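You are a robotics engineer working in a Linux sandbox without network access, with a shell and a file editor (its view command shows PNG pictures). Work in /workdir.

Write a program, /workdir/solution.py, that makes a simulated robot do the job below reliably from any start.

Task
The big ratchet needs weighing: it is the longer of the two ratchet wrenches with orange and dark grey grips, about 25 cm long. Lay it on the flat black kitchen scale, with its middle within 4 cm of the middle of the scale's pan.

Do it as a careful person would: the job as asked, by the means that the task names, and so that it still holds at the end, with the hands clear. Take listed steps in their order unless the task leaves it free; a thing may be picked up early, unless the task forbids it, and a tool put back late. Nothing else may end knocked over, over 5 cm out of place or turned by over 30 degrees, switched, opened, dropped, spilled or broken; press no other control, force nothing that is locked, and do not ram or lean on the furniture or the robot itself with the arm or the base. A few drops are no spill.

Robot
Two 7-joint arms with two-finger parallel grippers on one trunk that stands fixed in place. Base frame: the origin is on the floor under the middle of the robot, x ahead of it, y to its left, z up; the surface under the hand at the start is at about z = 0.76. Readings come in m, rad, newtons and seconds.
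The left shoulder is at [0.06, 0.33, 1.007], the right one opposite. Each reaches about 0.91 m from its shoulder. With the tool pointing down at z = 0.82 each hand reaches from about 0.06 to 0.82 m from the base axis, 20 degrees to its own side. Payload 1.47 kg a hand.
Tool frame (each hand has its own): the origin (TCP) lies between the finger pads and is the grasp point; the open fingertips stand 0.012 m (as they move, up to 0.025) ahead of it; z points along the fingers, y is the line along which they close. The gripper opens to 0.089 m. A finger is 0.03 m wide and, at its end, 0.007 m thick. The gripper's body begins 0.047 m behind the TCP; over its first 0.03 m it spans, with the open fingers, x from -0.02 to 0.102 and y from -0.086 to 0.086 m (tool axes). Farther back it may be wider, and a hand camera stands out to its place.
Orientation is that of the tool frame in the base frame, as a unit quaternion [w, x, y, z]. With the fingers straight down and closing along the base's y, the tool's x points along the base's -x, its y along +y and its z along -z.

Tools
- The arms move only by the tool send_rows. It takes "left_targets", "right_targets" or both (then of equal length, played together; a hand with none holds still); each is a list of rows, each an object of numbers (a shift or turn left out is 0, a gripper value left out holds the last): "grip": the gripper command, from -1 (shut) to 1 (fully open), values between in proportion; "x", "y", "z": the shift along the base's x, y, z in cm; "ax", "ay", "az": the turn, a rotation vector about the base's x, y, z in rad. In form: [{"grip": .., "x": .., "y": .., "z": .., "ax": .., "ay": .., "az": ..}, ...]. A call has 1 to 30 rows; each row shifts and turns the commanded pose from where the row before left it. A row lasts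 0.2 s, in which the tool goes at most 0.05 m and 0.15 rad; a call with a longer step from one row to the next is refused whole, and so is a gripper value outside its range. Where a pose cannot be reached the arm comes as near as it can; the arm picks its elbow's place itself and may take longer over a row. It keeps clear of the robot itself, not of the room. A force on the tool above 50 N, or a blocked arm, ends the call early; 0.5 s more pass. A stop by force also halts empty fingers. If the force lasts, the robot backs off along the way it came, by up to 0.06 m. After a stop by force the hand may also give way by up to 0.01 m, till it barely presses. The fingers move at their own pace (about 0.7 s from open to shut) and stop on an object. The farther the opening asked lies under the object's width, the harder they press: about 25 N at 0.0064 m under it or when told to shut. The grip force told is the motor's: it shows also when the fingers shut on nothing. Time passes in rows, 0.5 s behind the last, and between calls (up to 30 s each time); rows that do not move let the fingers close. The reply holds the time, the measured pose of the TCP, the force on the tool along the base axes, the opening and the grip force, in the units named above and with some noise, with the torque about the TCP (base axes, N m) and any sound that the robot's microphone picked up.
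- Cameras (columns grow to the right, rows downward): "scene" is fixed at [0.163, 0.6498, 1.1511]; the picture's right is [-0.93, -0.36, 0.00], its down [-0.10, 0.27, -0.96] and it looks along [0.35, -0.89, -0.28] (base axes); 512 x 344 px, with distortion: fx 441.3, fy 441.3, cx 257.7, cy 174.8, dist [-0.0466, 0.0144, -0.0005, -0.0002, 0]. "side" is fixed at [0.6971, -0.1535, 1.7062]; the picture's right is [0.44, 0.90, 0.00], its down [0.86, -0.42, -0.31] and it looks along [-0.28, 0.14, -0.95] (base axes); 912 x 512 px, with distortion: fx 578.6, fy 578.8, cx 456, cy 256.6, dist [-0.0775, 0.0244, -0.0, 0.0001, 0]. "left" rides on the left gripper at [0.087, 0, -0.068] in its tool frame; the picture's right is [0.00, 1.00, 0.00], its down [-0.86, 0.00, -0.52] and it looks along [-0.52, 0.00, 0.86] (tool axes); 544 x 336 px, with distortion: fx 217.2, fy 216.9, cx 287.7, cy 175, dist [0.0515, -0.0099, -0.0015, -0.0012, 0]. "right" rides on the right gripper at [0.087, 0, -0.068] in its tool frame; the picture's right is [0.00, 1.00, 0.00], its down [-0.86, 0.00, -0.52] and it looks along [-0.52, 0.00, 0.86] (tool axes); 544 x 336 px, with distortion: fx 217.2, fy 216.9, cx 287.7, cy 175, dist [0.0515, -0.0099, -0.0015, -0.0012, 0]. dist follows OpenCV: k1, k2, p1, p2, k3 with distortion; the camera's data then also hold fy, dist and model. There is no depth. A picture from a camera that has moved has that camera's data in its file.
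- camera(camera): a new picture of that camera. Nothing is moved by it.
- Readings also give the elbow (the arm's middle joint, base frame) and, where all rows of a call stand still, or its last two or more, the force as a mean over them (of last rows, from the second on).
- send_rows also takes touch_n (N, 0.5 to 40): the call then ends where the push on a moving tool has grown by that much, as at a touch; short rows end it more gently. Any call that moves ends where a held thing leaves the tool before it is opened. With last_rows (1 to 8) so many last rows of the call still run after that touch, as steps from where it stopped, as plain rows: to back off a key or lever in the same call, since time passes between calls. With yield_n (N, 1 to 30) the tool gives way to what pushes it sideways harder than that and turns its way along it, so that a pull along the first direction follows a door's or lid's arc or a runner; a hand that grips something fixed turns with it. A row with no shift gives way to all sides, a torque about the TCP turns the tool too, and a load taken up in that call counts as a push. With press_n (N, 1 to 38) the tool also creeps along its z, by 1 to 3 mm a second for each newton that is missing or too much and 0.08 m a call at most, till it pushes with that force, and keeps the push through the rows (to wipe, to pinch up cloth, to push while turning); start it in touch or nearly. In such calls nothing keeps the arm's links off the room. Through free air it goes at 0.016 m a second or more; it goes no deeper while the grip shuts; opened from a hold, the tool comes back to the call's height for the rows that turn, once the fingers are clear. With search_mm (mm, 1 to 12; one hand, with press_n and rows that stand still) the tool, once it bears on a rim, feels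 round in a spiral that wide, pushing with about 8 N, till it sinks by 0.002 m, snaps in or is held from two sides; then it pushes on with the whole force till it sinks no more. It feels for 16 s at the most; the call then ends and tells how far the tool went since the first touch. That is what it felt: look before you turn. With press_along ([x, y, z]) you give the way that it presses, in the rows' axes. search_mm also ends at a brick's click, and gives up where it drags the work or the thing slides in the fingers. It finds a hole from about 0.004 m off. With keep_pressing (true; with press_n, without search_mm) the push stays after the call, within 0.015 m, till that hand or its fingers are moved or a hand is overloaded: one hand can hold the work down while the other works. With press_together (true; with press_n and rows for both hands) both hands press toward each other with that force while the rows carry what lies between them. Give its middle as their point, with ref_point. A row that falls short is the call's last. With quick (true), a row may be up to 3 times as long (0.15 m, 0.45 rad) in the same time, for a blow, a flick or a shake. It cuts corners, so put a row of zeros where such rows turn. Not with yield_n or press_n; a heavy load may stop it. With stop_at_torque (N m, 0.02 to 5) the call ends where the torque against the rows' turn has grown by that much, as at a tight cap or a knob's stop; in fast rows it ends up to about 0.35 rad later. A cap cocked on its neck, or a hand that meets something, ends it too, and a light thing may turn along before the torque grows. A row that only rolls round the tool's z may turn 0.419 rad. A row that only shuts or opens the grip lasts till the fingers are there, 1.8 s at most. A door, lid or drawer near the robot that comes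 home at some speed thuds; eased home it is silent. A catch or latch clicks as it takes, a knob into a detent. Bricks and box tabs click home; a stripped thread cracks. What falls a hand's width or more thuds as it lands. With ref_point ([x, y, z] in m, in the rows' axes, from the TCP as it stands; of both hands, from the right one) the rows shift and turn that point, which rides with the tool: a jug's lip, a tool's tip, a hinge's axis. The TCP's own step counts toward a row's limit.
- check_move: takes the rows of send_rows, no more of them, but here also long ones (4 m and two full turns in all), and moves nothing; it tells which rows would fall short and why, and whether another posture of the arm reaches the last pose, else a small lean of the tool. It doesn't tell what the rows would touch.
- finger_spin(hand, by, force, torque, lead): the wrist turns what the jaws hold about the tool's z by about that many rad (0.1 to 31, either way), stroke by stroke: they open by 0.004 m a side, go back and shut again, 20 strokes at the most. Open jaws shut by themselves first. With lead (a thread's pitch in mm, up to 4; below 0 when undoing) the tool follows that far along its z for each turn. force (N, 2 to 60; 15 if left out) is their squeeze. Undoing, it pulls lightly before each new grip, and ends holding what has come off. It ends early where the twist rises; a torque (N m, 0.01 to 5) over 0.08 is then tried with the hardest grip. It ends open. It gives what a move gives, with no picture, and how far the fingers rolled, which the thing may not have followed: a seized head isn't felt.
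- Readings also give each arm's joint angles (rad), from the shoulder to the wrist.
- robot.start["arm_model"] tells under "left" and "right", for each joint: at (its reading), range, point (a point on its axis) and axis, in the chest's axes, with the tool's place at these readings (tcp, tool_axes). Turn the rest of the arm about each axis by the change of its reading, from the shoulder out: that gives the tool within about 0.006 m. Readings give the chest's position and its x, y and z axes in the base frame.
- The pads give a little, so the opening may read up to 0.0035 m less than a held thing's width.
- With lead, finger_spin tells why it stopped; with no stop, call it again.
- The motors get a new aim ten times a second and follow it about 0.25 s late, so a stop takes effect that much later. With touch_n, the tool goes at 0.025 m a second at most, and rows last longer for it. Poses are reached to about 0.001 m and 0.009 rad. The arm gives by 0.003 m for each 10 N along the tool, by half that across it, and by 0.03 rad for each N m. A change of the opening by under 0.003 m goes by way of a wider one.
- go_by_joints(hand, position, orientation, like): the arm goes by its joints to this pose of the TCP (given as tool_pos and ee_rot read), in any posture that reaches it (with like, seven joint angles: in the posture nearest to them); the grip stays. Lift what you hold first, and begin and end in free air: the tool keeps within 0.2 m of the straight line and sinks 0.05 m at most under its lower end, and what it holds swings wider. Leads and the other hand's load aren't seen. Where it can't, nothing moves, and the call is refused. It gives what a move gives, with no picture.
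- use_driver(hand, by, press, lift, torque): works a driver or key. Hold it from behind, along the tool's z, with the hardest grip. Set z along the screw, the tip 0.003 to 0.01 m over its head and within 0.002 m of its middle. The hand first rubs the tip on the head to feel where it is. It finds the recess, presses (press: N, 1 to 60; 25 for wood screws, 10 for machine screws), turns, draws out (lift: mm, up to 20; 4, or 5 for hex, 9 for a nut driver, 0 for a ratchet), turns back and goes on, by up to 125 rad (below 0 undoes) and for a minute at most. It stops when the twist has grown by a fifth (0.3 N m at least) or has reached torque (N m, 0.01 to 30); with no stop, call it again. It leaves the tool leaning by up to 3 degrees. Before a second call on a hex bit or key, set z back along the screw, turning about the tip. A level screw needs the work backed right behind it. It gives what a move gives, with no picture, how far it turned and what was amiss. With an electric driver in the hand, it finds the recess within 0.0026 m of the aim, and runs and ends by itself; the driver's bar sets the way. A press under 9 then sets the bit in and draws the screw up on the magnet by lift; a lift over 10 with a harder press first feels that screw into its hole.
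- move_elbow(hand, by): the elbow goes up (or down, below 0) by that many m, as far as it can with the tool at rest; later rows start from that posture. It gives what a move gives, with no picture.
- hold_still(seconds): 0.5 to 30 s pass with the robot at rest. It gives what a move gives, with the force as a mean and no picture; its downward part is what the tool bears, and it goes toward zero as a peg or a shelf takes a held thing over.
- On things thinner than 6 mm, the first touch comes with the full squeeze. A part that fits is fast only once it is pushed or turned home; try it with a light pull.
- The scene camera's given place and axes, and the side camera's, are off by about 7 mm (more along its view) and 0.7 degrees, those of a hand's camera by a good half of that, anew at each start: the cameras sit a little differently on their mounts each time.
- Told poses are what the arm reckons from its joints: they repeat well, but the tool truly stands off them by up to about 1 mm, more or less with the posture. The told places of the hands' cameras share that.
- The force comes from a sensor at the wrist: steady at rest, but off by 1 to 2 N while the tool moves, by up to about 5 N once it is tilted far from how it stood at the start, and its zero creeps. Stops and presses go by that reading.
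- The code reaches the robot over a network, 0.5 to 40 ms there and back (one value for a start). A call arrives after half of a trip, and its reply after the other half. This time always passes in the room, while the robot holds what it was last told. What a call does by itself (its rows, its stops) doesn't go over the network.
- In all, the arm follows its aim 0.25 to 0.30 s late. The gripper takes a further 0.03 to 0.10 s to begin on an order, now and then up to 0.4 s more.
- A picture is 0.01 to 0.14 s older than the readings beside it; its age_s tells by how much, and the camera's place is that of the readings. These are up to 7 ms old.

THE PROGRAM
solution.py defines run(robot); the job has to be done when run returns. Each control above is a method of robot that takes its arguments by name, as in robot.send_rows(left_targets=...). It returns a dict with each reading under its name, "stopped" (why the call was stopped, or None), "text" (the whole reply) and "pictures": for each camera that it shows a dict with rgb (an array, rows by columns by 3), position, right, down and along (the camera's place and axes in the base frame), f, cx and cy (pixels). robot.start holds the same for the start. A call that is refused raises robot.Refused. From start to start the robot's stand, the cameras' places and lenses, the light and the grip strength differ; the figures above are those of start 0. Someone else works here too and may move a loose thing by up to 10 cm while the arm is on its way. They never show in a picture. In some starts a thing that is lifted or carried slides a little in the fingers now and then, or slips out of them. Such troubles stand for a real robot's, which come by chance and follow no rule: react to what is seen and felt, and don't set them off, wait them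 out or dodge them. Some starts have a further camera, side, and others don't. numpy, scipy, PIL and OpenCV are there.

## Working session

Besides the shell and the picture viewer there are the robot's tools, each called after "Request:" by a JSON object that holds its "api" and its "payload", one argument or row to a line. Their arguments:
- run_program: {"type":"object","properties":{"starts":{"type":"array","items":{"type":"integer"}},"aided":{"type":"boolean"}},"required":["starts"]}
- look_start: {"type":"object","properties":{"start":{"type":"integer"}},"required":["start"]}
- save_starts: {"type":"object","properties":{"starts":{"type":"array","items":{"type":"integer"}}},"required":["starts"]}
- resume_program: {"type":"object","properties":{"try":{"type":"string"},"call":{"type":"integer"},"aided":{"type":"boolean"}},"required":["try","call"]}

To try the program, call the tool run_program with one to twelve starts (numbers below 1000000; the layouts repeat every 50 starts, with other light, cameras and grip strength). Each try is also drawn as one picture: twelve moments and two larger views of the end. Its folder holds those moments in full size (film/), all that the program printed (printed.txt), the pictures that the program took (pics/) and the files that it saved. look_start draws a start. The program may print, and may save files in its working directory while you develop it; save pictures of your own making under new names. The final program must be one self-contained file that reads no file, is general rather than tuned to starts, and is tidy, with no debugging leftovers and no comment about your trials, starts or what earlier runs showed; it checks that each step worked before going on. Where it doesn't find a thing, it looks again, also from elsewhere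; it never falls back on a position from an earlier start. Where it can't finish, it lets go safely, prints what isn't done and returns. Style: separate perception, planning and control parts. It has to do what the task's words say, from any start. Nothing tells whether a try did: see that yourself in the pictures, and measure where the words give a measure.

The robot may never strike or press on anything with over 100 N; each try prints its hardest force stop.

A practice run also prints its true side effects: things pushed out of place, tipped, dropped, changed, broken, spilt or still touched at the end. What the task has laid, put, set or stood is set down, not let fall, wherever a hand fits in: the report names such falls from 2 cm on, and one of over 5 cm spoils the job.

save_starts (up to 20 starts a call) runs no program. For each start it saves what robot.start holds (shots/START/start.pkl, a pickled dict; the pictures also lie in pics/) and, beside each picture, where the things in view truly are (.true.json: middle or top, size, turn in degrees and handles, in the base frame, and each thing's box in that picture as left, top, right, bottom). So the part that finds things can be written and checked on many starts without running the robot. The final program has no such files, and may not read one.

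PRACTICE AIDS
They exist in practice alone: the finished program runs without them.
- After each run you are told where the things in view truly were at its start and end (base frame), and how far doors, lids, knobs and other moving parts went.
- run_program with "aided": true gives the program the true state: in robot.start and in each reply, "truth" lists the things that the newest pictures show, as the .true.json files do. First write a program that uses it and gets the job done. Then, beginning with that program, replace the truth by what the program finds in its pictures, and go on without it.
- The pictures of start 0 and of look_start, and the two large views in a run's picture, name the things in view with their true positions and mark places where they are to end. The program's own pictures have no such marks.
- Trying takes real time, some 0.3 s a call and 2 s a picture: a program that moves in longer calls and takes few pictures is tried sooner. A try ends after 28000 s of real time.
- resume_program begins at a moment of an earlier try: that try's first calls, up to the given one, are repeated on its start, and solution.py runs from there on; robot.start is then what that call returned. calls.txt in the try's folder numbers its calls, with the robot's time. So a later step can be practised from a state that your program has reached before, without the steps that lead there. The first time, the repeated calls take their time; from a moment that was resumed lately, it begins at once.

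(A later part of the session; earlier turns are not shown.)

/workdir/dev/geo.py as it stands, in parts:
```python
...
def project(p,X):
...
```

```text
truly, at the start (base frame, m): big ratchet middle [0.663, 0.106, 0.778], turned 177.0 degrees; kitchen scale pan top [0.388, -0.11, 0.778], turned -90.0 degrees; bit case catch middle [0.606, -0.155, 0.785], turned to -0.0 degrees (shut 0.0, open 25.0); spinner handle middle [0.585, 0.206, 0.772], turned 100.0 degrees; kitchen scale middle [0.37, -0.11, 0.769], turned -90.0 degrees; bit case lid middle [0.632, -0.098, 0.772], turned to 180.0 degrees (shut 0.0, open 180.0); long spline bit middle [0.568, 0.028, 0.774], turned -102.0 degrees; long spline bit middle [0.583, 0.025, 0.774], turned -102.0 degrees; cover bolt middle [0.75, -0.286, 0.818], turned -90.0 degrees; kitchen scale tare button middle [0.284, -0.165, 0.779], slid to -0.0 (shut 0.0, open 0.002); worn sealing ring middle [0.592, 0.272, 0.769], turned -90.0 degrees; long hex bit middle [0.598, 0.023, 0.774], turned -102.0 degrees; reducer cover middle [0.596, 0.271, 0.766], turned -90.0 degrees; cover bolt middle [0.75, -0.334, 0.818], turned -90.0 degrees; small ratchet middle [0.649, 0.154, 0.771], turned -164.0 degrees; pressure screw middle [0.741, -0.31, 0.792], turned to 0.0 degrees (shut 0.0, open 720.0)
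truly, at the end (base frame, m): big ratchet middle [0.372, -0.097, 0.796], turned 150.0 degrees; kitchen scale pan top [0.388, -0.11, 0.778], turned -90.0 degrees; big ratchet reverse lever middle [0.449, -0.126, 0.8], turned to 25.0 degrees (shut -25.0, open 25.0); big ratchet release button middle [0.47, -0.14, 0.801], slid to -0.0 (shut 0.0, open 0.003); big ratchet drive middle [0.456, -0.164, 0.796], turned to -0.5 degrees (shut 0.0, open 360.0); large socket middle [0.45, -0.175, 0.793], turned 150.0 degrees; kitchen scale middle [0.37, -0.11, 0.769], turned -90.0 degrees; kitchen scale tare button middle [0.284, -0.165, 0.779], slid to -0.0 (shut 0.0, open 0.002); loose bolt middle [0.537, -0.487, 0.768], turned 68.0 degrees; bit case catch middle [0.606, -0.155, 0.785], turned to -0.0 degrees (shut 0.0, open 25.0); loose bolt middle [0.53, -0.513, 0.768], turned -21.0 degrees; long spline bit middle [0.568, 0.028, 0.774], turned -102.0 degrees; long spline bit middle [0.583, 0.025, 0.774], turned -102.0 degrees; loose bolt middle [0.562, -0.523, 0.768], turned 13.0 degrees; loose bolt middle [0.586, -0.488, 0.768], turned -86.0 degrees; bit case lid middle [0.632, -0.098, 0.772], turned to 180.0 degrees (shut 0.0, open 180.0)
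truly, parts that move: bit case catch turns from 0 (shut) to 25 (open) degrees: -0 at the start, -0 to -0 on the way, -0 at the end; bit case lid turns from 0 (shut) to 180 (open) degrees: 180 at the start, 180 to 180 on the way, 180 at the end; kitchen scale tare button slides from 0 (shut) to 2 (open) mm: -0 at the start, -0 to -0 on the way, -0 at the end; pressure screw turns from 0 (shut) to 720 (open) degrees: 0 at the start, 0 to 0 on the way, 0 at the end; small ratchet reverse lever turns from -25 (shut) to 25 (open) degrees: 25 at the start, 25 to 25 on the way, 25 at the end; big ratchet reverse lever turns from -25 (shut) to 25 (open) degrees: 25 at the start, 25 to 25 on the way, 25 at the end; big ratchet drive turns from 0 (shut) to 360 (open) degrees: 0 at the start, -0.5 to 0 on the way, -0.5 at the end; small ratchet drive turns from 0 (shut) to 360 (open) degrees: 0 at the start, 0 to 0 on the way, 0 at the end
   TRUTH big ratchet [0.663, 0.106, 0.778] 177.0 101
   TRUTH spinner handle [0.585, 0.206, 0.772] 100.0 94
   TRUTH kitchen scale [0.37, -0.11, 0.769] -90.0 0
   TRUTH small ratchet [0.649, 0.154, 0.771] -164.0 101
park 2.4 [0.4002, -0.41, 0.9997] F [0.2, 0.3, -0.7] T [0.01, 0.06, 0.01] w 0.0887 0.0 stop  []
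over 4.3 [0.5605, 0.1064, 0.9799] F [0.0, 0.0, 0.1] T [0.0, 0.0, 0.0] w 0.0887 0.1 stop  []
   TRUTH bit case [0.656, 0.016, 0.77] -102.0 0
pre 6.7 [0.6777, 0.105, 0.8399] F [0.0, 0.0, 0.0] T [0.01, 0.0, 0.0] w 0.0336 0.1 stop  []
tare 7.8 [0.6777, 0.1052, 0.8401] F [0.1, 0.2, -0.1] T [-0.02, 0.01, 0.0] w 0.0336 0.1 stop  []
down 10.8 [0.6782, 0.1049, 0.7893] F [0.1, 0.1, -0.2] T [-0.01, 0.01, 0.0] w 0.0336 0.0 stop  []
shut 12.1 [0.6782, 0.1052, 0.7894] F [-1.4, 1.2, 1.2] T [0.0, 0.13, -0.07] w 0.0159 27.7 stop  []
lift 14.1 [0.6782, 0.1049, 0.829] F [0.1, 0.2, -6.0] T [-0.01, -0.05, 0.0] w 0.0159 28.0 stop  []
   TRUTH big ratchet [0.663, 0.106, 0.818] 177.0 101
weigh 15.6 [0.6782, 0.1049, 0.829] F [-0.1, 0.1, -6.1] T [-0.01, -0.08, 0.0] w 0.0159 27.7 stop  []
back 18.9 [0.4498, 0.1048, 0.8355] F [0.1, 0.1, -6.0] T [0.01, -0.05, 0.0] w 0.0159 28.0 stop  []
   TRUTH big ratchet [0.434, 0.106, 0.825] 177.0 101
above 22.3 [0.3853, -0.1051, 0.8356] F [-0.1, 0.2, -6.1] T [-0.04, -0.07, 0.0] w 0.0159 27.8 stop  []
   TRUTH big ratchet [0.372, -0.097, 0.825] 150.0 101
weigh 23.8 [0.3853, -0.105, 0.8356] F [0.0, 0.2, -6.1] T [-0.04, -0.07, 0.0] w 0.0159 27.7 stop  []
set 26.6 [0.3855, -0.1054, 0.8094] F [-0.1, -0.1, -5.1] T [-0.11, -0.14, 0.0] w 0.0159 28.3 stop stopped in row 11 (left hand): the force on the tool changed by as muc []
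   TRUTH big ratchet [0.372, -0.097, 0.797] 150.0 103
weigh 28.1 [0.3857, -0.1055, 0.8095] F [-0.4, 0.2, -5.5] T [-0.07, -0.12, -0.01] w 0.0159 28.7 stop  []
open 29.4 [0.3857, -0.1055, 0.8096] F [0.0, 0.2, 0.1] T [-0.03, -0.01, 0.0] w 0.0397 0.0 stop  []
   TRUTH big ratchet [0.372, -0.097, 0.796] 150.0 101
up 31.4 [0.3849, -0.1045, 0.9001] F [-0.1, 0.2, -0.3] T [-0.03, -0.01, 0.0] w 0.0397 0.1 stop  []
up 33.8 [0.3879, -0.1106, 0.9603] F [-0.1, 0.0, -0.2] T [0.0, 0.0, 0.0] w 0.0887 0.0 stop  []

start 12: the program ran to its end; ended at 34 s after 31 calls; force stops 0; side effects: none; picture: runs/004_start12/film.png
truly, at the start (base frame, m): big ratchet middle [0.663, 0.056, 0.778], turned 177.0 degrees; kitchen scale pan top [0.388, -0.16, 0.778], turned -90.0 degrees; spinner handle middle [0.585, 0.156, 0.772], turned 100.0 degrees; bit case catch middle [0.606, -0.205, 0.785], turned to -0.0 degrees (shut 0.0, open 25.0); cover bolt middle [0.75, -0.336, 0.818], turned -90.0 degrees; cover bolt middle [0.75, -0.384, 0.818], turned -90.0 degrees; pressure screw middle [0.741, -0.36, 0.792], turned to 0.0 degrees (shut 0.0, open 720.0); worn sealing ring middle [0.592, 0.222, 0.769], turned -90.0 degrees; reducer cover middle [0.596, 0.221, 0.766], turned -90.0 degrees; domed cover middle [0.792, -0.36, 0.828], turned -90.0 degrees; vent valve middle [0.744, -0.46, 0.81], turned to 0.0 degrees (shut 0.0, open 90.0); cover bolt middle [0.792, -0.312, 0.818], turned -90.0 degrees; bit case lid middle [0.632, -0.148, 0.772], turned to 180.0 degrees (shut 0.0, open 180.0); loose bolt middle [0.537, -0.537, 0.768], turned 68.0 degrees; cover bolt middle [0.792, -0.408, 0.818], turned -90.0 degrees; filter plug middle [0.792, -0.29, 0.812], turned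 to 0.0 degrees (shut 0.0, open 720.0)
truly, at the end (base frame, m): big ratchet middle [0.372, -0.148, 0.796], turned 150.0 degrees; kitchen scale pan top [0.388, -0.16, 0.778], turned -90.0 degrees; big ratchet reverse lever middle [0.449, -0.177, 0.8], turned to 25.0 degrees (shut -25.0, open 25.0); big ratchet release button middle [0.47, -0.191, 0.801], slid to -0.0 (shut 0.0, open 0.003); kitchen scale middle [0.37, -0.16, 0.769], turned -90.0 degrees; large socket middle [0.45, -0.226, 0.793], turned 150.0 degrees; kitchen scale tare button middle [0.284, -0.215, 0.779], slid to -0.0 (shut 0.0, open 0.002); loose bolt middle [0.537, -0.537, 0.768], turned 68.0 degrees; bit case catch middle [0.606, -0.205, 0.785], turned to -0.0 degrees (shut 0.0, open 25.0); loose bolt middle [0.53, -0.563, 0.768], turned -21.0 degrees; long spline bit middle [0.568, -0.022, 0.774], turned -102.0 degrees; long spline bit middle [0.583, -0.025, 0.774], turned -102.0 degrees; loose bolt middle [0.562, -0.573, 0.768], turned 13.0 degrees; loose bolt middle [0.586, -0.538, 0.768], turned -86.0 degrees; bit case lid middle [0.632, -0.148, 0.772], turned to 180.0 degrees (shut 0.0, open 180.0); bolt tray middle [0.56, -0.58, 0.77], turned -88.0 degrees
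truly, parts that move: bit case catch turns from 0 (shut) to 25 (open) degrees: -0 at the start, -0 to -0 on the way, -0 at the end; pressure screw turns from 0 (shut) to 720 (open) degrees: 0 at the start, 0 to 0 on the way, 0 at the end; vent valve turns from 0 (shut) to 90 (open) degrees: 0 at the start, 0 to 0 on the way, 0 at the end; bit case lid turns from 0 (shut) to 180 (open) degrees: 180 at the start, 180 to 180 on the way, 180 at the end; filter plug turns from 0 (shut) to 720 (open) degrees: 0 at the start, 0 to 0 on the way, 0 at the end; small ratchet reverse lever turns from -25 (shut) to 25 (open) degrees: 25 at the start, 25 to 25 on the way, 25 at the end; big ratchet reverse lever turns from -25 (shut) to 25 (open) degrees: 25 at the start, 25 to 25 on the way, 25 at the end; big ratchet release button slides from 0 (shut) to 3 (open) mm: -0 at the start, -0 to -0 on the way, -0 at the end
   TRUTH big ratchet [0.663, 0.056, 0.778] 177.0 101
   TRUTH spinner handle [0.585, 0.156, 0.772] 100.0 94
park 2.4 [0.3988, -0.4595, 0.9997] F [0.2, -0.1, 0.2] T [-0.02, 0.01, 0.02] w 0.0887 0.1 stop  []
   TRUTH small ratchet [0.649, 0.104, 0.771] -164.0 101
over 4.6 [0.5599, 0.0557, 0.9797] F [0.0, -0.3, 0.1] T [0.04, 0.0, -0.01] w 0.0887 0.1 stop  []
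   TRUTH bit case [0.656, -0.034, 0.77] -102.0 0
pre 6.9 [0.6782, 0.0554, 0.8401] F [-0.1, 0.1, -0.3] T [-0.02, -0.01, 0.0] w 0.0333 0.0 stop  []
tare 8.1 [0.6781, 0.0555, 0.8399] F [0.0, 0.0, 0.0] T [0.01, 0.0, 0.0] w 0.0333 0.1 stop  []
down 11.1 [0.6779, 0.055, 0.789] F [0.0, 0.1, -0.1] T [-0.01, 0.01, 0.0] w 0.0333 0.1 stop  []
shut 12.4 [0.6778, 0.0551, 0.7891] F [0.6, 0.3, -0.1] T [-0.03, -0.14, 0.16] w 0.016 24.8 stop  []
lift 14.4 [0.6782, 0.0554, 0.8293] F [0.0, 0.1, -6.3] T [0.01, -0.06, 0.01] w 0.016 24.9 stop  []
   TRUTH big ratchet [0.663, 0.056, 0.819] 177.0 101
weigh 15.9 [0.6782, 0.0554, 0.8293] F [0.0, 0.1, -6.3] T [0.0, -0.06, 0.01] w 0.016 24.5 stop  []
back 19.3 [0.4496, 0.0551, 0.836] F [0.1, 0.1, -6.0] T [0.0, -0.05, 0.0] w 0.016 25.3 stop  []
   TRUTH big ratchet [0.435, 0.056, 0.823] 177.0 104
   TRUTH kitchen scale [0.37, -0.16, 0.769] -90.0 0
above 22.7 [0.3852, -0.1559, 0.8348] F [0.0, 0.2, -6.2] T [-0.04, -0.06, 0.0] w 0.016 25.5 stop  []
   TRUTH big ratchet [0.372, -0.149, 0.822] 150.0 104
weigh 24.2 [0.3852, -0.1558, 0.8349] F [0.1, 0.2, -6.3] T [-0.05, -0.05, 0.0] w 0.016 25.0 stop  []
set 27.0 [0.3853, -0.1568, 0.8094] F [-0.3, 0.3, -4.5] T [-0.08, -0.13, 0.0] w 0.016 25.0 stop stopped in row 11 (left hand): the force on the tool changed by as muc []
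   TRUTH big ratchet [0.372, -0.149, 0.797] 150.0 104
weigh 28.5 [0.3854, -0.1557, 0.8097] F [0.0, 0.1, -5.6] T [-0.06, -0.06, -0.01] w 0.016 24.3 stop  []
   TRUTH big ratchet [0.372, -0.148, 0.797] 150.0 104
open 29.9 [0.3857, -0.1562, 0.8092] F [0.0, -0.1, -0.3] T [0.02, 0.0, 0.01] w 0.0395 0.1 stop  []
   TRUTH big ratchet [0.372, -0.148, 0.796] 150.0 101
up 31.9 [0.3844, -0.1558, 0.9003] F [0.1, -0.1, -0.1] T [0.03, 0.03, 0.0] w 0.0395 0.0 stop  []
up 34.2 [0.388, -0.16, 0.96] F [0.1, -0.1, -0.2] T [0.01, 0.03, 0.0] w 0.0887 0.1 stop  []
```

Request:
{"api": "save_starts", "payload": {
  "starts": [20,21,22,23,24,25,26,27,28,29,30,31,32,33,34,35,36,37,38,39]
}}

```text
shots/20: start.pkl, pics/000_scene.true.json, pics/000_right.true.json, pics/000_left.true.json, pics/000_side.true.json
shots/21: start.pkl, pics/000_scene.true.json, pics/000_right.true.json, pics/000_left.true.json, pics/000_side.true.json
shots/22: start.pkl, pics/000_scene.true.json, pics/000_right.true.json, pics/000_left.true.json, pics/000_side.true.json
shots/23: start.pkl, pics/000_scene.true.json, pics/000_right.true.json, pics/000_left.true.json, pics/000_side.true.json
shots/24: start.pkl, pics/000_scene.true.json, pics/000_right.true.json, pics/000_left.true.json, pics/000_side.true.json
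shots/25: start.pkl, pics/000_scene.true.json, pics/000_right.true.json, pics/000_left.true.json, pics/000_side.true.json
shots/26: start.pkl, pics/000_scene.true.json, pics/000_right.true.json, pics/000_left.true.json, pics/000_side.true.json
shots/27: start.pkl, pics/000_scene.true.json, pics/000_right.true.json, pics/000_left.true.json, pics/000_side.true.json
shots/28: start.pkl, pics/000_scene.true.json, pics/000_right.true.json, pics/000_left.true.json, pics/000_side.true.json
shots/29: start.pkl, pics/000_scene.true.json, pics/000_right.true.json, pics/000_left.true.json, pics/000_side.true.json
shots/30: start.pkl, pics/000_scene.true.json, pics/000_right.true.json, pics/000_left.true.json, pics/000_side.true.json
shots/31: start.pkl, pics/000_scene.true.json, pics/000_right.true.json, pics/000_left.true.json, pics/000_side.true.json
shots/32: start.pkl, pics/000_scene.true.json, pics/000_right.true.json, pics/000_left.true.json, pics/000_side.true.json
shots/33: start.pkl, pics/000_scene.true.json, pics/000_right.true.json, pics/000_left.true.json, pics/000_side.true.json
shots/34: start.pkl, pics/000_scene.true.json, pics/000_right.true.json, pics/000_left.true.json, pics/000_side.true.json
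shots/35: start.pkl, pics/000_scene.true.json, pics/000_right.true.json, pics/000_left.true.json, pics/000_side.true.json
shots/36: start.pkl, pics/000_scene.true.json, pics/000_right.true.json, pics/000_left.true.json, pics/000_side.true.json
shots/37: start.pkl, pics/000_scene.true.json, pics/000_right.true.json, pics/000_left.true.json, pics/000_side.true.json
shots/38: start.pkl, pics/000_scene.true.json, pics/000_right.true.json, pics/000_left.true.json, pics/000_side.true.json
shots/39: start.pkl, pics/000_scene.true.json, pics/000_right.true.json, pics/000_left.true.json, pics/000_side.true.json
```

```bash
cd /workdir; python3 - <<'E'
import pickle,numpy as np,os
P=pickle.load(open('runs/004_start8/explore.pkl','rb'))
for p in P:
    if p['cam']=='left': print(p['tag'],p['st']['left_joint angles'],p['st']['left_elbow'])
print([l for l in P[-1]['st']['text'].split('\n') if not l.startswith(('right','chest','left_'))])
np.set_printoptions(precision=2,suppress=True,linewidth=200)
for i in range(40):
    s=pickle.load(open(f'shots/{i}/start.pkl','rb'))
    p=s['pictures']['left']
    print(i,len(s['pictures']),np.array(s['left_tool_pos']),np.array(s['left_joint angles'])[[0,2,4,6]],np.array(s['right_tool_pos']),np.array(s['right_joint angles'])[[0,2,4,6]],p['f'],p['cx'],p['cy'],p['rgb'].shape[:2], round(s['left_ee_rot'][2],2))
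E
```

```text
over [-1.899, -0.86, 1.749, 1.396, 0.829, 1.728, 3.063] [0.182, 0.1311, 1.191]
pre [-2.147, -1.157, 1.934, 1.229, 1.054, 1.395, 2.976] [0.2509, 0.1259, 1.108]
down [-2.155, -1.23, 1.976, 1.243, 1.101, 1.328, 2.955] [0.2569, 0.1208, 1.085]
shut [-2.155, -1.23, 1.976, 1.243, 1.103, 1.328, 2.96] [0.2569, 0.1208, 1.085]
lift [-2.155, -1.18, 1.936, 1.216, 1.068, 1.395, 2.972] [0.2538, 0.125, 1.1011]
back [-1.258, -0.913, 1.63, 2.213, 1.042, 1.154, 2.897] [0.0381, 0.092, 1.184]
above [-1.18, -0.967, 1.822, 1.841, 1.025, 1.215, 2.913] [0.012, 0.0809, 1.1629]
set [-1.197, -1.007, 1.868, 1.85, 1.063, 1.175, 2.901] [0.013, 0.073, 1.1509]
open [-1.197, -1.007, 1.868, 1.85, 1.063, 1.173, 2.901] [0.013, 0.073, 1.1512]
end [-1.45, -1.581, 1.082, 1.518, 1.621, 2.234, 3.06] [0.0711, 0.0331, 1.0282]
['time_s: 36.3', 'left hand out of reach, approached as far as the arm can: row 4 (row 4: joint 7 at its end (1 is at the shoulder); short by 0.005 m and 0.052 rad)', "left joints allow a turn about the tool's z of: [6.109, 0.0]"]
0 4 [0.45 0.11 1.03] [ 0.56 -0.04 -0.01 -2.62] [ 0.47 -0.24  1.  ] [ 1.63 -1.14 -0.61 -2.42] 217.2 287.7 175.0 (336, 544) 1.0
1 4 [0.44 0.25 1.  ] [ 1.35 -0.95 -0.46 -2.52] [ 0.38 -0.11  1.08] [ 0.84 -0.19 -0.06 -2.48] 217.2 287.7 175.0 (336, 544) 1.0
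2 4 [0.41 0.22 1.09] [ 0.93 -0.47 -0.2  -2.64] [ 0.41 -0.21  1.09] [ 1.41 -0.79 -0.41 -2.42] 217.2 287.7 175.0 (336, 544) 1.0
3 4 [0.44 0.14 1.01] [ 0.7  -0.22 -0.04 -2.64] [ 0.42 -0.19  1.07] [ 1.43 -0.83 -0.37 -2.43] 217.2 287.7 175.0 (336, 544) 1.0
4 4 [0.49 0.33 1.  ] [ 1.31 -1.12 -0.42 -2.79] [ 0.38 -0.1   1.06] [ 0.86 -0.21 -0.06 -2.46] 217.2 287.7 175.0 (336, 544) 1.0
5 4 [0.41 0.22 1.09] [ 0.92 -0.47 -0.2  -2.64] [ 0.44 -0.15  1.04] [ 1.45 -0.87 -0.26 -2.47] 217.2 287.7 175.0 (336, 544) 1.0
6 4 [0.43 0.16 1.04] [ 0.69 -0.24 -0.06 -2.67] [ 0.42 -0.19  1.06] [ 1.42 -0.83 -0.39 -2.42] 217.2 287.7 175.0 (336, 544) 1.0
7 4 [0.42 0.18 1.08] [ 0.67 -0.25 -0.07 -2.69] [ 0.36 -0.14  1.08] [ 1.04 -0.38 -0.16 -2.43] 217.2 287.7 175.0 (336, 544) 1.0
8 4 [0.35 0.6  1.08] [-0.92  0.14  0.04  2.36] [ 0.44 -0.15  1.06] [ 1.51 -0.9  -0.29 -2.44] 217.2 287.7 175.0 (336, 544) 1.0
9 4 [0.47 0.13 1.06] [ 0.39  0.06  0.   -2.7 ] [ 0.41 -0.21  1.03] [ 1.38 -0.83 -0.45 -2.41] 217.2 287.7 175.0 (336, 544) 1.0
10 4 [0.44 0.25 1.09] [ 1.11 -0.72 -0.27 -2.68] [ 0.49 -0.12  0.99] [ 0.38  0.08  0.   -2.69] 217.2 287.7 175.0 (336, 544) 1.0
11 4 [0.44 0.15 1.02] [ 0.69 -0.23 -0.05 -2.66] [ 0.5  -0.25  1.  ] [ 1.32 -1.05 -0.21 -2.78] 217.2 287.7 175.0 (336, 544) 1.0
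12 4 [0.44 0.15 0.99] [ 0.69 -0.23 -0.05 -2.66] [ 0.55 -0.33  0.99] [ 1.8  -1.51 -0.63 -2.69] 217.2 287.7 175.0 (336, 544) 1.0
13 4 [0.42 0.19 1.02] [ 0.68 -0.27 -0.09 -2.7 ] [ 0.37 -0.13  1.08] [ 1.05 -0.39 -0.15 -2.42] 217.2 287.7 175.0 (336, 544) 1.0
14 4 [0.42 0.2  1.05] [ 0.67 -0.27 -0.1  -2.71] [ 0.44 -0.15  0.99] [ 1.46 -0.92 -0.26 -2.48] 217.2 287.7 175.0 (336, 544) 1.0
15 4 [0.43 0.17 1.01] [ 0.68 -0.25 -0.06 -2.68] [ 0.46 -0.25  1.02] [ 1.62 -1.1  -0.6  -2.43] 217.2 287.7 175.0 (336, 544) 1.0
16 4 [0.41 0.21 1.05] [ 0.66 -0.28 -0.1  -2.72] [ 0.44 -0.14  1.03] [ 1.45 -0.88 -0.25 -2.47] 217.2 287.7 175.0 (336, 544) 1.0
17 4 [0.41 0.21 1.03] [ 0.66 -0.29 -0.11 -2.72] [ 0.48 -0.2   0.98] [ 1.33 -0.97 -0.18 -2.71] 217.2 287.7 175.0 (336, 544) 1.0
18 4 [0.44 0.13 0.98] [ 0.7  -0.21 -0.04 -2.64] [ 0.39 -0.24  1.09] [ 1.33 -0.74 -0.44 -2.43] 217.2 287.7 175.0 (336, 544) 1.0
19 4 [0.42 0.2  1.09] [ 1.11 -0.6  -0.23 -2.57] [ 0.44 -0.14  1.05] [ 0.97 -0.45 -0.08 -2.6 ] 217.2 287.7 175.0 (336, 544) 1.0
20 4 [0.43 0.17 1.06] [ 0.69 -0.24 -0.07 -2.67] [ 0.41 -0.21  1.02] [ 1.38 -0.84 -0.44 -2.41] 217.2 287.7 175.0 (336, 544) 1.0
21 4 [0.44 0.14 0.99] [ 0.7  -0.22 -0.04 -2.64] [ 0.59 -0.27  0.99] [-0.99  1.47 -0.7  -2.56] 217.2 287.7 175.0 (336, 544) 1.0
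22 4 [0.54 0.35 0.98] [ 1.76 -1.43 -0.78 -2.61] [ 0.44 -0.14  1.01] [ 1.46 -0.9  -0.25 -2.48] 217.2 287.7 175.0 (336, 544) 1.0
23 4 [0.44 0.14 1.  ] [ 0.7  -0.23 -0.04 -2.65] [ 0.53 -0.26  1.  ] [-1.31  1.63 -0.39 -2.7 ] 217.2 287.7 175.0 (336, 544) 1.0
24 4 [0.53 0.19 0.99] [ 2.13 -1.59 -0.56 -2.44] [ 0.48 -0.26  0.98] [ 1.4  -1.11 -0.36 -2.69] 217.2 287.7 175.0 (336, 544) 1.0
25 4 [0.43 0.26 1.08] [ 1.12 -0.72 -0.32 -2.65] [ 0.43 -0.17  1.01] [ 1.44 -0.89 -0.33 -2.44] 217.2 287.7 175.0 (336, 544) 1.0
26 4 [0.43 0.16 1.05] [ 0.7  -0.24 -0.06 -2.67] [ 0.36 -0.15  1.08] [ 1.04 -0.38 -0.17 -2.43] 217.2 287.7 175.0 (336, 544) 1.0
27 4 [0.39 0.25 1.07] [ 0.6  -0.28 -0.14 -2.77] [ 0.45 -0.13  1.02] [ 0.82 -0.31 -0.05 -2.62] 217.2 287.7 175.0 (336, 544) 1.0
28 4 [0.44 0.15 0.99] [ 0.69 -0.23 -0.05 -2.66] [ 0.41 -0.21  1.03] [ 1.38 -0.83 -0.45 -2.4 ] 217.2 287.7 175.0 (336, 544) 1.0
29 4 [0.43 0.25 1.  ] [ 0.57 -0.31 -0.12 -2.83] [ 0.43 -0.18  1.08] [ 1.45 -0.84 -0.34 -2.44] 217.2 287.7 175.0 (336, 544) 1.0
30 4 [0.41 0.21 1.09] [ 0.94 -0.48 -0.18 -2.63] [ 0.44 -0.14  1.03] [ 1.45 -0.88 -0.25 -2.47] 217.2 287.7 175.0 (336, 544) 1.0
31 4 [0.42 0.19 1.01] [ 0.67 -0.27 -0.09 -2.7 ] [ 0.38 -0.11  1.07] [ 0.85 -0.2  -0.06 -2.47] 217.2 287.7 175.0 (336, 544) 1.0
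32 4 [0.44 0.15 1.07] [ 0.74 -0.26 -0.05 -2.65] [ 0.5  -0.27  0.98] [ 1.46 -1.21 -0.35 -2.73] 217.2 287.7 175.0 (336, 544) 1.0
33 4 [0.42 0.2  1.05] [ 0.67 -0.27 -0.09 -2.71] [ 0.45 -0.12  1.03] [ 0.65 -0.13 -0.02 -2.62] 217.2 287.7 175.0 (336, 544) 1.0
34 4 [0.43 0.18 1.  ] [ 0.68 -0.26 -0.07 -2.69] [ 0.43 -0.17  1.03] [ 1.44 -0.87 -0.32 -2.45] 217.2 287.7 175.0 (336, 544) 1.0
35 4 [0.55 0.32 0.98] [ 1.84 -1.55 -0.59 -2.68] [ 0.44 -0.14  1.04] [ 1.04 -0.52 -0.1  -2.58] 217.2 287.7 175.0 (336, 544) 1.0
36 4 [0.35 0.6  1.07] [-0.92  0.14  0.04  2.36] [ 0.42 -0.19  1.04] [ 1.41 -0.84 -0.39 -2.43] 217.2 287.7 175.0 (336, 544) 1.0
37 4 [0.42 0.19 1.06] [ 0.67 -0.26 -0.09 -2.7 ] [ 0.44 -0.16  1.  ] [ 1.45 -0.9  -0.29 -2.46] 217.2 287.7 175.0 (336, 544) 1.0
38 4 [0.44 0.14 1.04] [ 0.72 -0.24 -0.04 -2.64] [ 0.43 -0.17  1.01] [ 1.44 -0.89 -0.34 -2.44] 217.2 287.7 175.0 (336, 544) 1.0
39 4 [0.42 0.2  1.08] [ 0.66 -0.26 -0.09 -2.71] [ 0.37 -0.13  1.07] [ 1.07 -0.4  -0.15 -2.41] 217.2 287.7 175.0 (336, 544) 1.0
```

```bash
cd /workdir/dev; python3 - <<'E'
from geo import *
import glob
np.set_printoptions(precision=3,suppress=True,linewidth=200)
tiles=[]
for i in range(1,13):
    P=pickle.load(open(f'../runs/004_start{i}/explore.pkl','rb'))
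    p=[q for q in P if q['tag']=='shut'][0]
    im=p['rgb'].astype(float); r,g,b=im[...,0],im[...,1],im[...,2]
    o=((r-g)/(r+g+b+10)>0.15)[:,215:345].astype('u1')
    n,l,st,c=cv2.connectedComponentsWithStats(o); k=1+np.argmax(st[1:,4]); m=l==k
    bot=st[k,1]+st[k,3]; row=m[bot-22]; xs=np.nonzero(row)[0]+215
    cx=int(xs.mean())
    pre=[q for q in P if q['tag']=='over'][0]['rgb']
    print(i,'centre',xs.mean(),'w',len(xs),'bottom',bot,'orange',im[bot-20,cx-10:cx+10].mean(0).round(),'grip',im[60:90,cx-10:cx+10].mean((0,1)).round(),'finger',pre[290:310,150:170].mean((0,1)).round(),'cloth',pre[40:100,330:400].mean((0,1)).round(), 'lid',pre[150:200,110:160].mean((0,1)).round())
    q=[q for q in P if q['tag']=='scale'][0]
    tiles.append(q['rgb'][0:230,290:544,::-1])
cv2.imwrite('z.png',np.vstack([np.hstack(tiles[:6]),np.hstack(tiles[6:])]))
E
```

```text
1 centre 298.5 w 68 bottom 195 orange [213.  93.  27.] grip [50. 49. 42.] finger [25. 25. 23.] cloth [163. 193. 132.] lid [42. 42. 40.]
2 centre 289.0149253731343 w 67 bottom 188 orange [233. 107.  37.] grip [54. 53. 47.] finger [27. 27. 26.] cloth [161. 193. 135.] lid [49. 48. 47.]
3 centre 283.0 w 67 bottom 202 orange [231. 105.  33.] grip [58. 58. 51.] finger [43. 44. 43.] cloth [152. 186. 132.] lid [47. 47. 46.]
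4 centre 291.5 w 68 bottom 203 orange [215.  88.  21.] grip [50. 48. 39.] finger [48. 46. 41.] cloth [146. 170. 110.] lid [45. 43. 39.]
5 centre 288.0 w 73 bottom 193 orange [191.  87.  28.] grip [46. 49. 48.] finger [28. 30. 30.] cloth [110. 142. 106.] lid [38. 41. 44.]
6 centre 285.5 w 70 bottom 200 orange [217. 101.  30.] grip [57. 60. 55.] finger [42. 45. 45.] cloth [137. 175. 127.] lid [44. 47. 47.]
7 centre 279.5 w 70 bottom 194 orange [207.  93.  30.] grip [50. 52. 48.] finger [36. 39. 38.] cloth [129. 164. 117.] lid [43. 45. 45.]
8 centre 279.5 w 72 bottom 196 orange [220.  97.  30.] grip [55. 56. 52.] finger [39. 41. 40.] cloth [139. 174. 125.] lid [41. 42. 43.]
9 centre 292.0 w 73 bottom 199 orange [213.  90.  27.] grip [54. 52. 47.] finger [47. 47. 44.] cloth [147. 175. 123.] lid [46. 45. 44.]
10 centre 289.5 w 74 bottom 209 orange [197.  84.  23.] grip [48. 47. 42.] finger [42. 41. 39.] cloth [129. 155. 107.] lid [38. 38. 37.]
11 centre 295.5 w 68 bottom 197 orange [243. 114.  39.] grip [60. 62. 58.] finger [43. 45. 45.] cloth [178. 213. 150.] lid [54. 57. 57.]
12 centre 281.0 w 69 bottom 214 orange [232. 103.  31.] grip [65. 64. 58.] finger [58. 60. 59.] cloth [179. 214. 152.] lid [60. 59. 58.]
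```

View /workdir/dev/z.png

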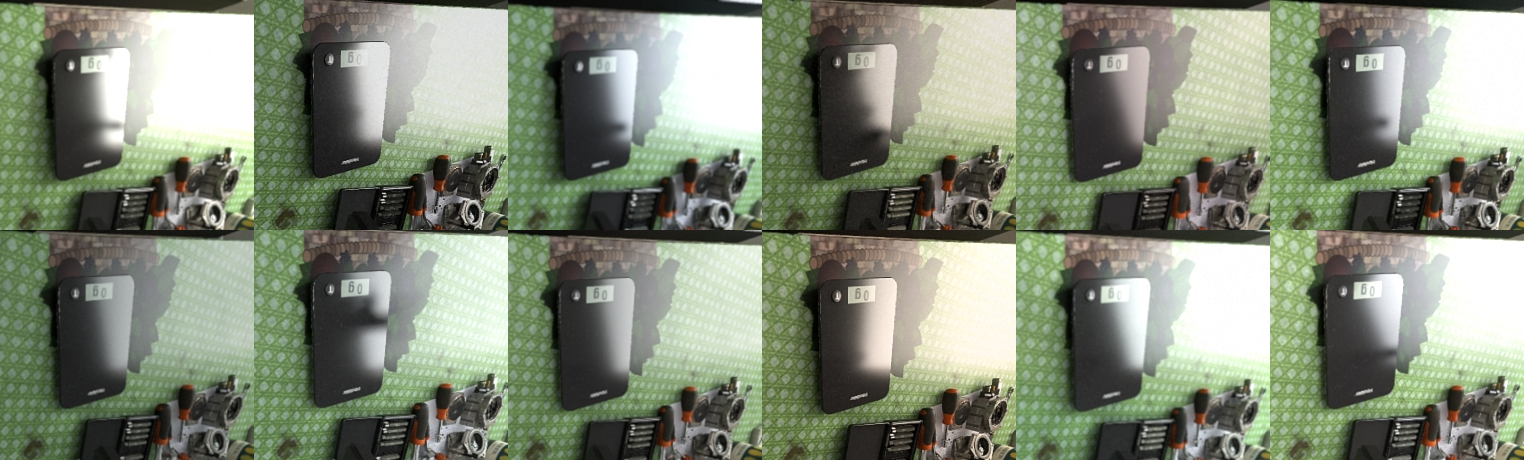

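```bash
cd /workdir/dev; python3 - <<'E'
from geo import *
ims=[];S=[pickle.load(open(f'../shots/{i}/start.pkl','rb')) for i in range(40)]
allp=np.array([s['pictures'][h]['rgb'].astype(float).max(2) for s in S for h in('left','right')])
frac=(allp<70).mean(0)
p=dict(S[0]['pictures']['left']); 
p.update(position=np.array([0.087,0,-0.068]),right=np.array([0,1.,0]),down=np.array([-0.856,0,-0.517]),along=np.array([-0.517,0,0.856]))
def crop(im):
    im=cv2.resize(im[206:336,70:510],None,fx=3.6,fy=3.6,interpolation=cv2.INTER_CUBIC)
    for sg in(-1,1):
      for X in [(0.015,0.0445,0.012),(-0.015,0.0445,0.012),(0.015,0.0515,0.012),(-0.015,0.0445,-0.01),(0.015,0.0515,-0.01),(-0.015,0.0445,-0.03),(0.015,0.0515,-0.03)]:
        u,v=project(p,np.array(X)*[1,sg,1]); cv2.circle(im,(int((u-70+.5)*3.6),int((v-206+.5)*3.6)),3,(0,0,255),-1)
    return im
P=pickle.load(open(f'../runs/004_start5/explore.pkl','rb'))
g=(255*(P[-2]['rgb'][:,:,::-1]/255.)**0.6).astype('u1')
cv2.imwrite('z.png',np.vstack([crop(cv2.cvtColor((255*(1-frac)).astype('u1'),cv2.COLOR_GRAY2BGR)),crop(g)]))
E
```

```text
(no output)
```

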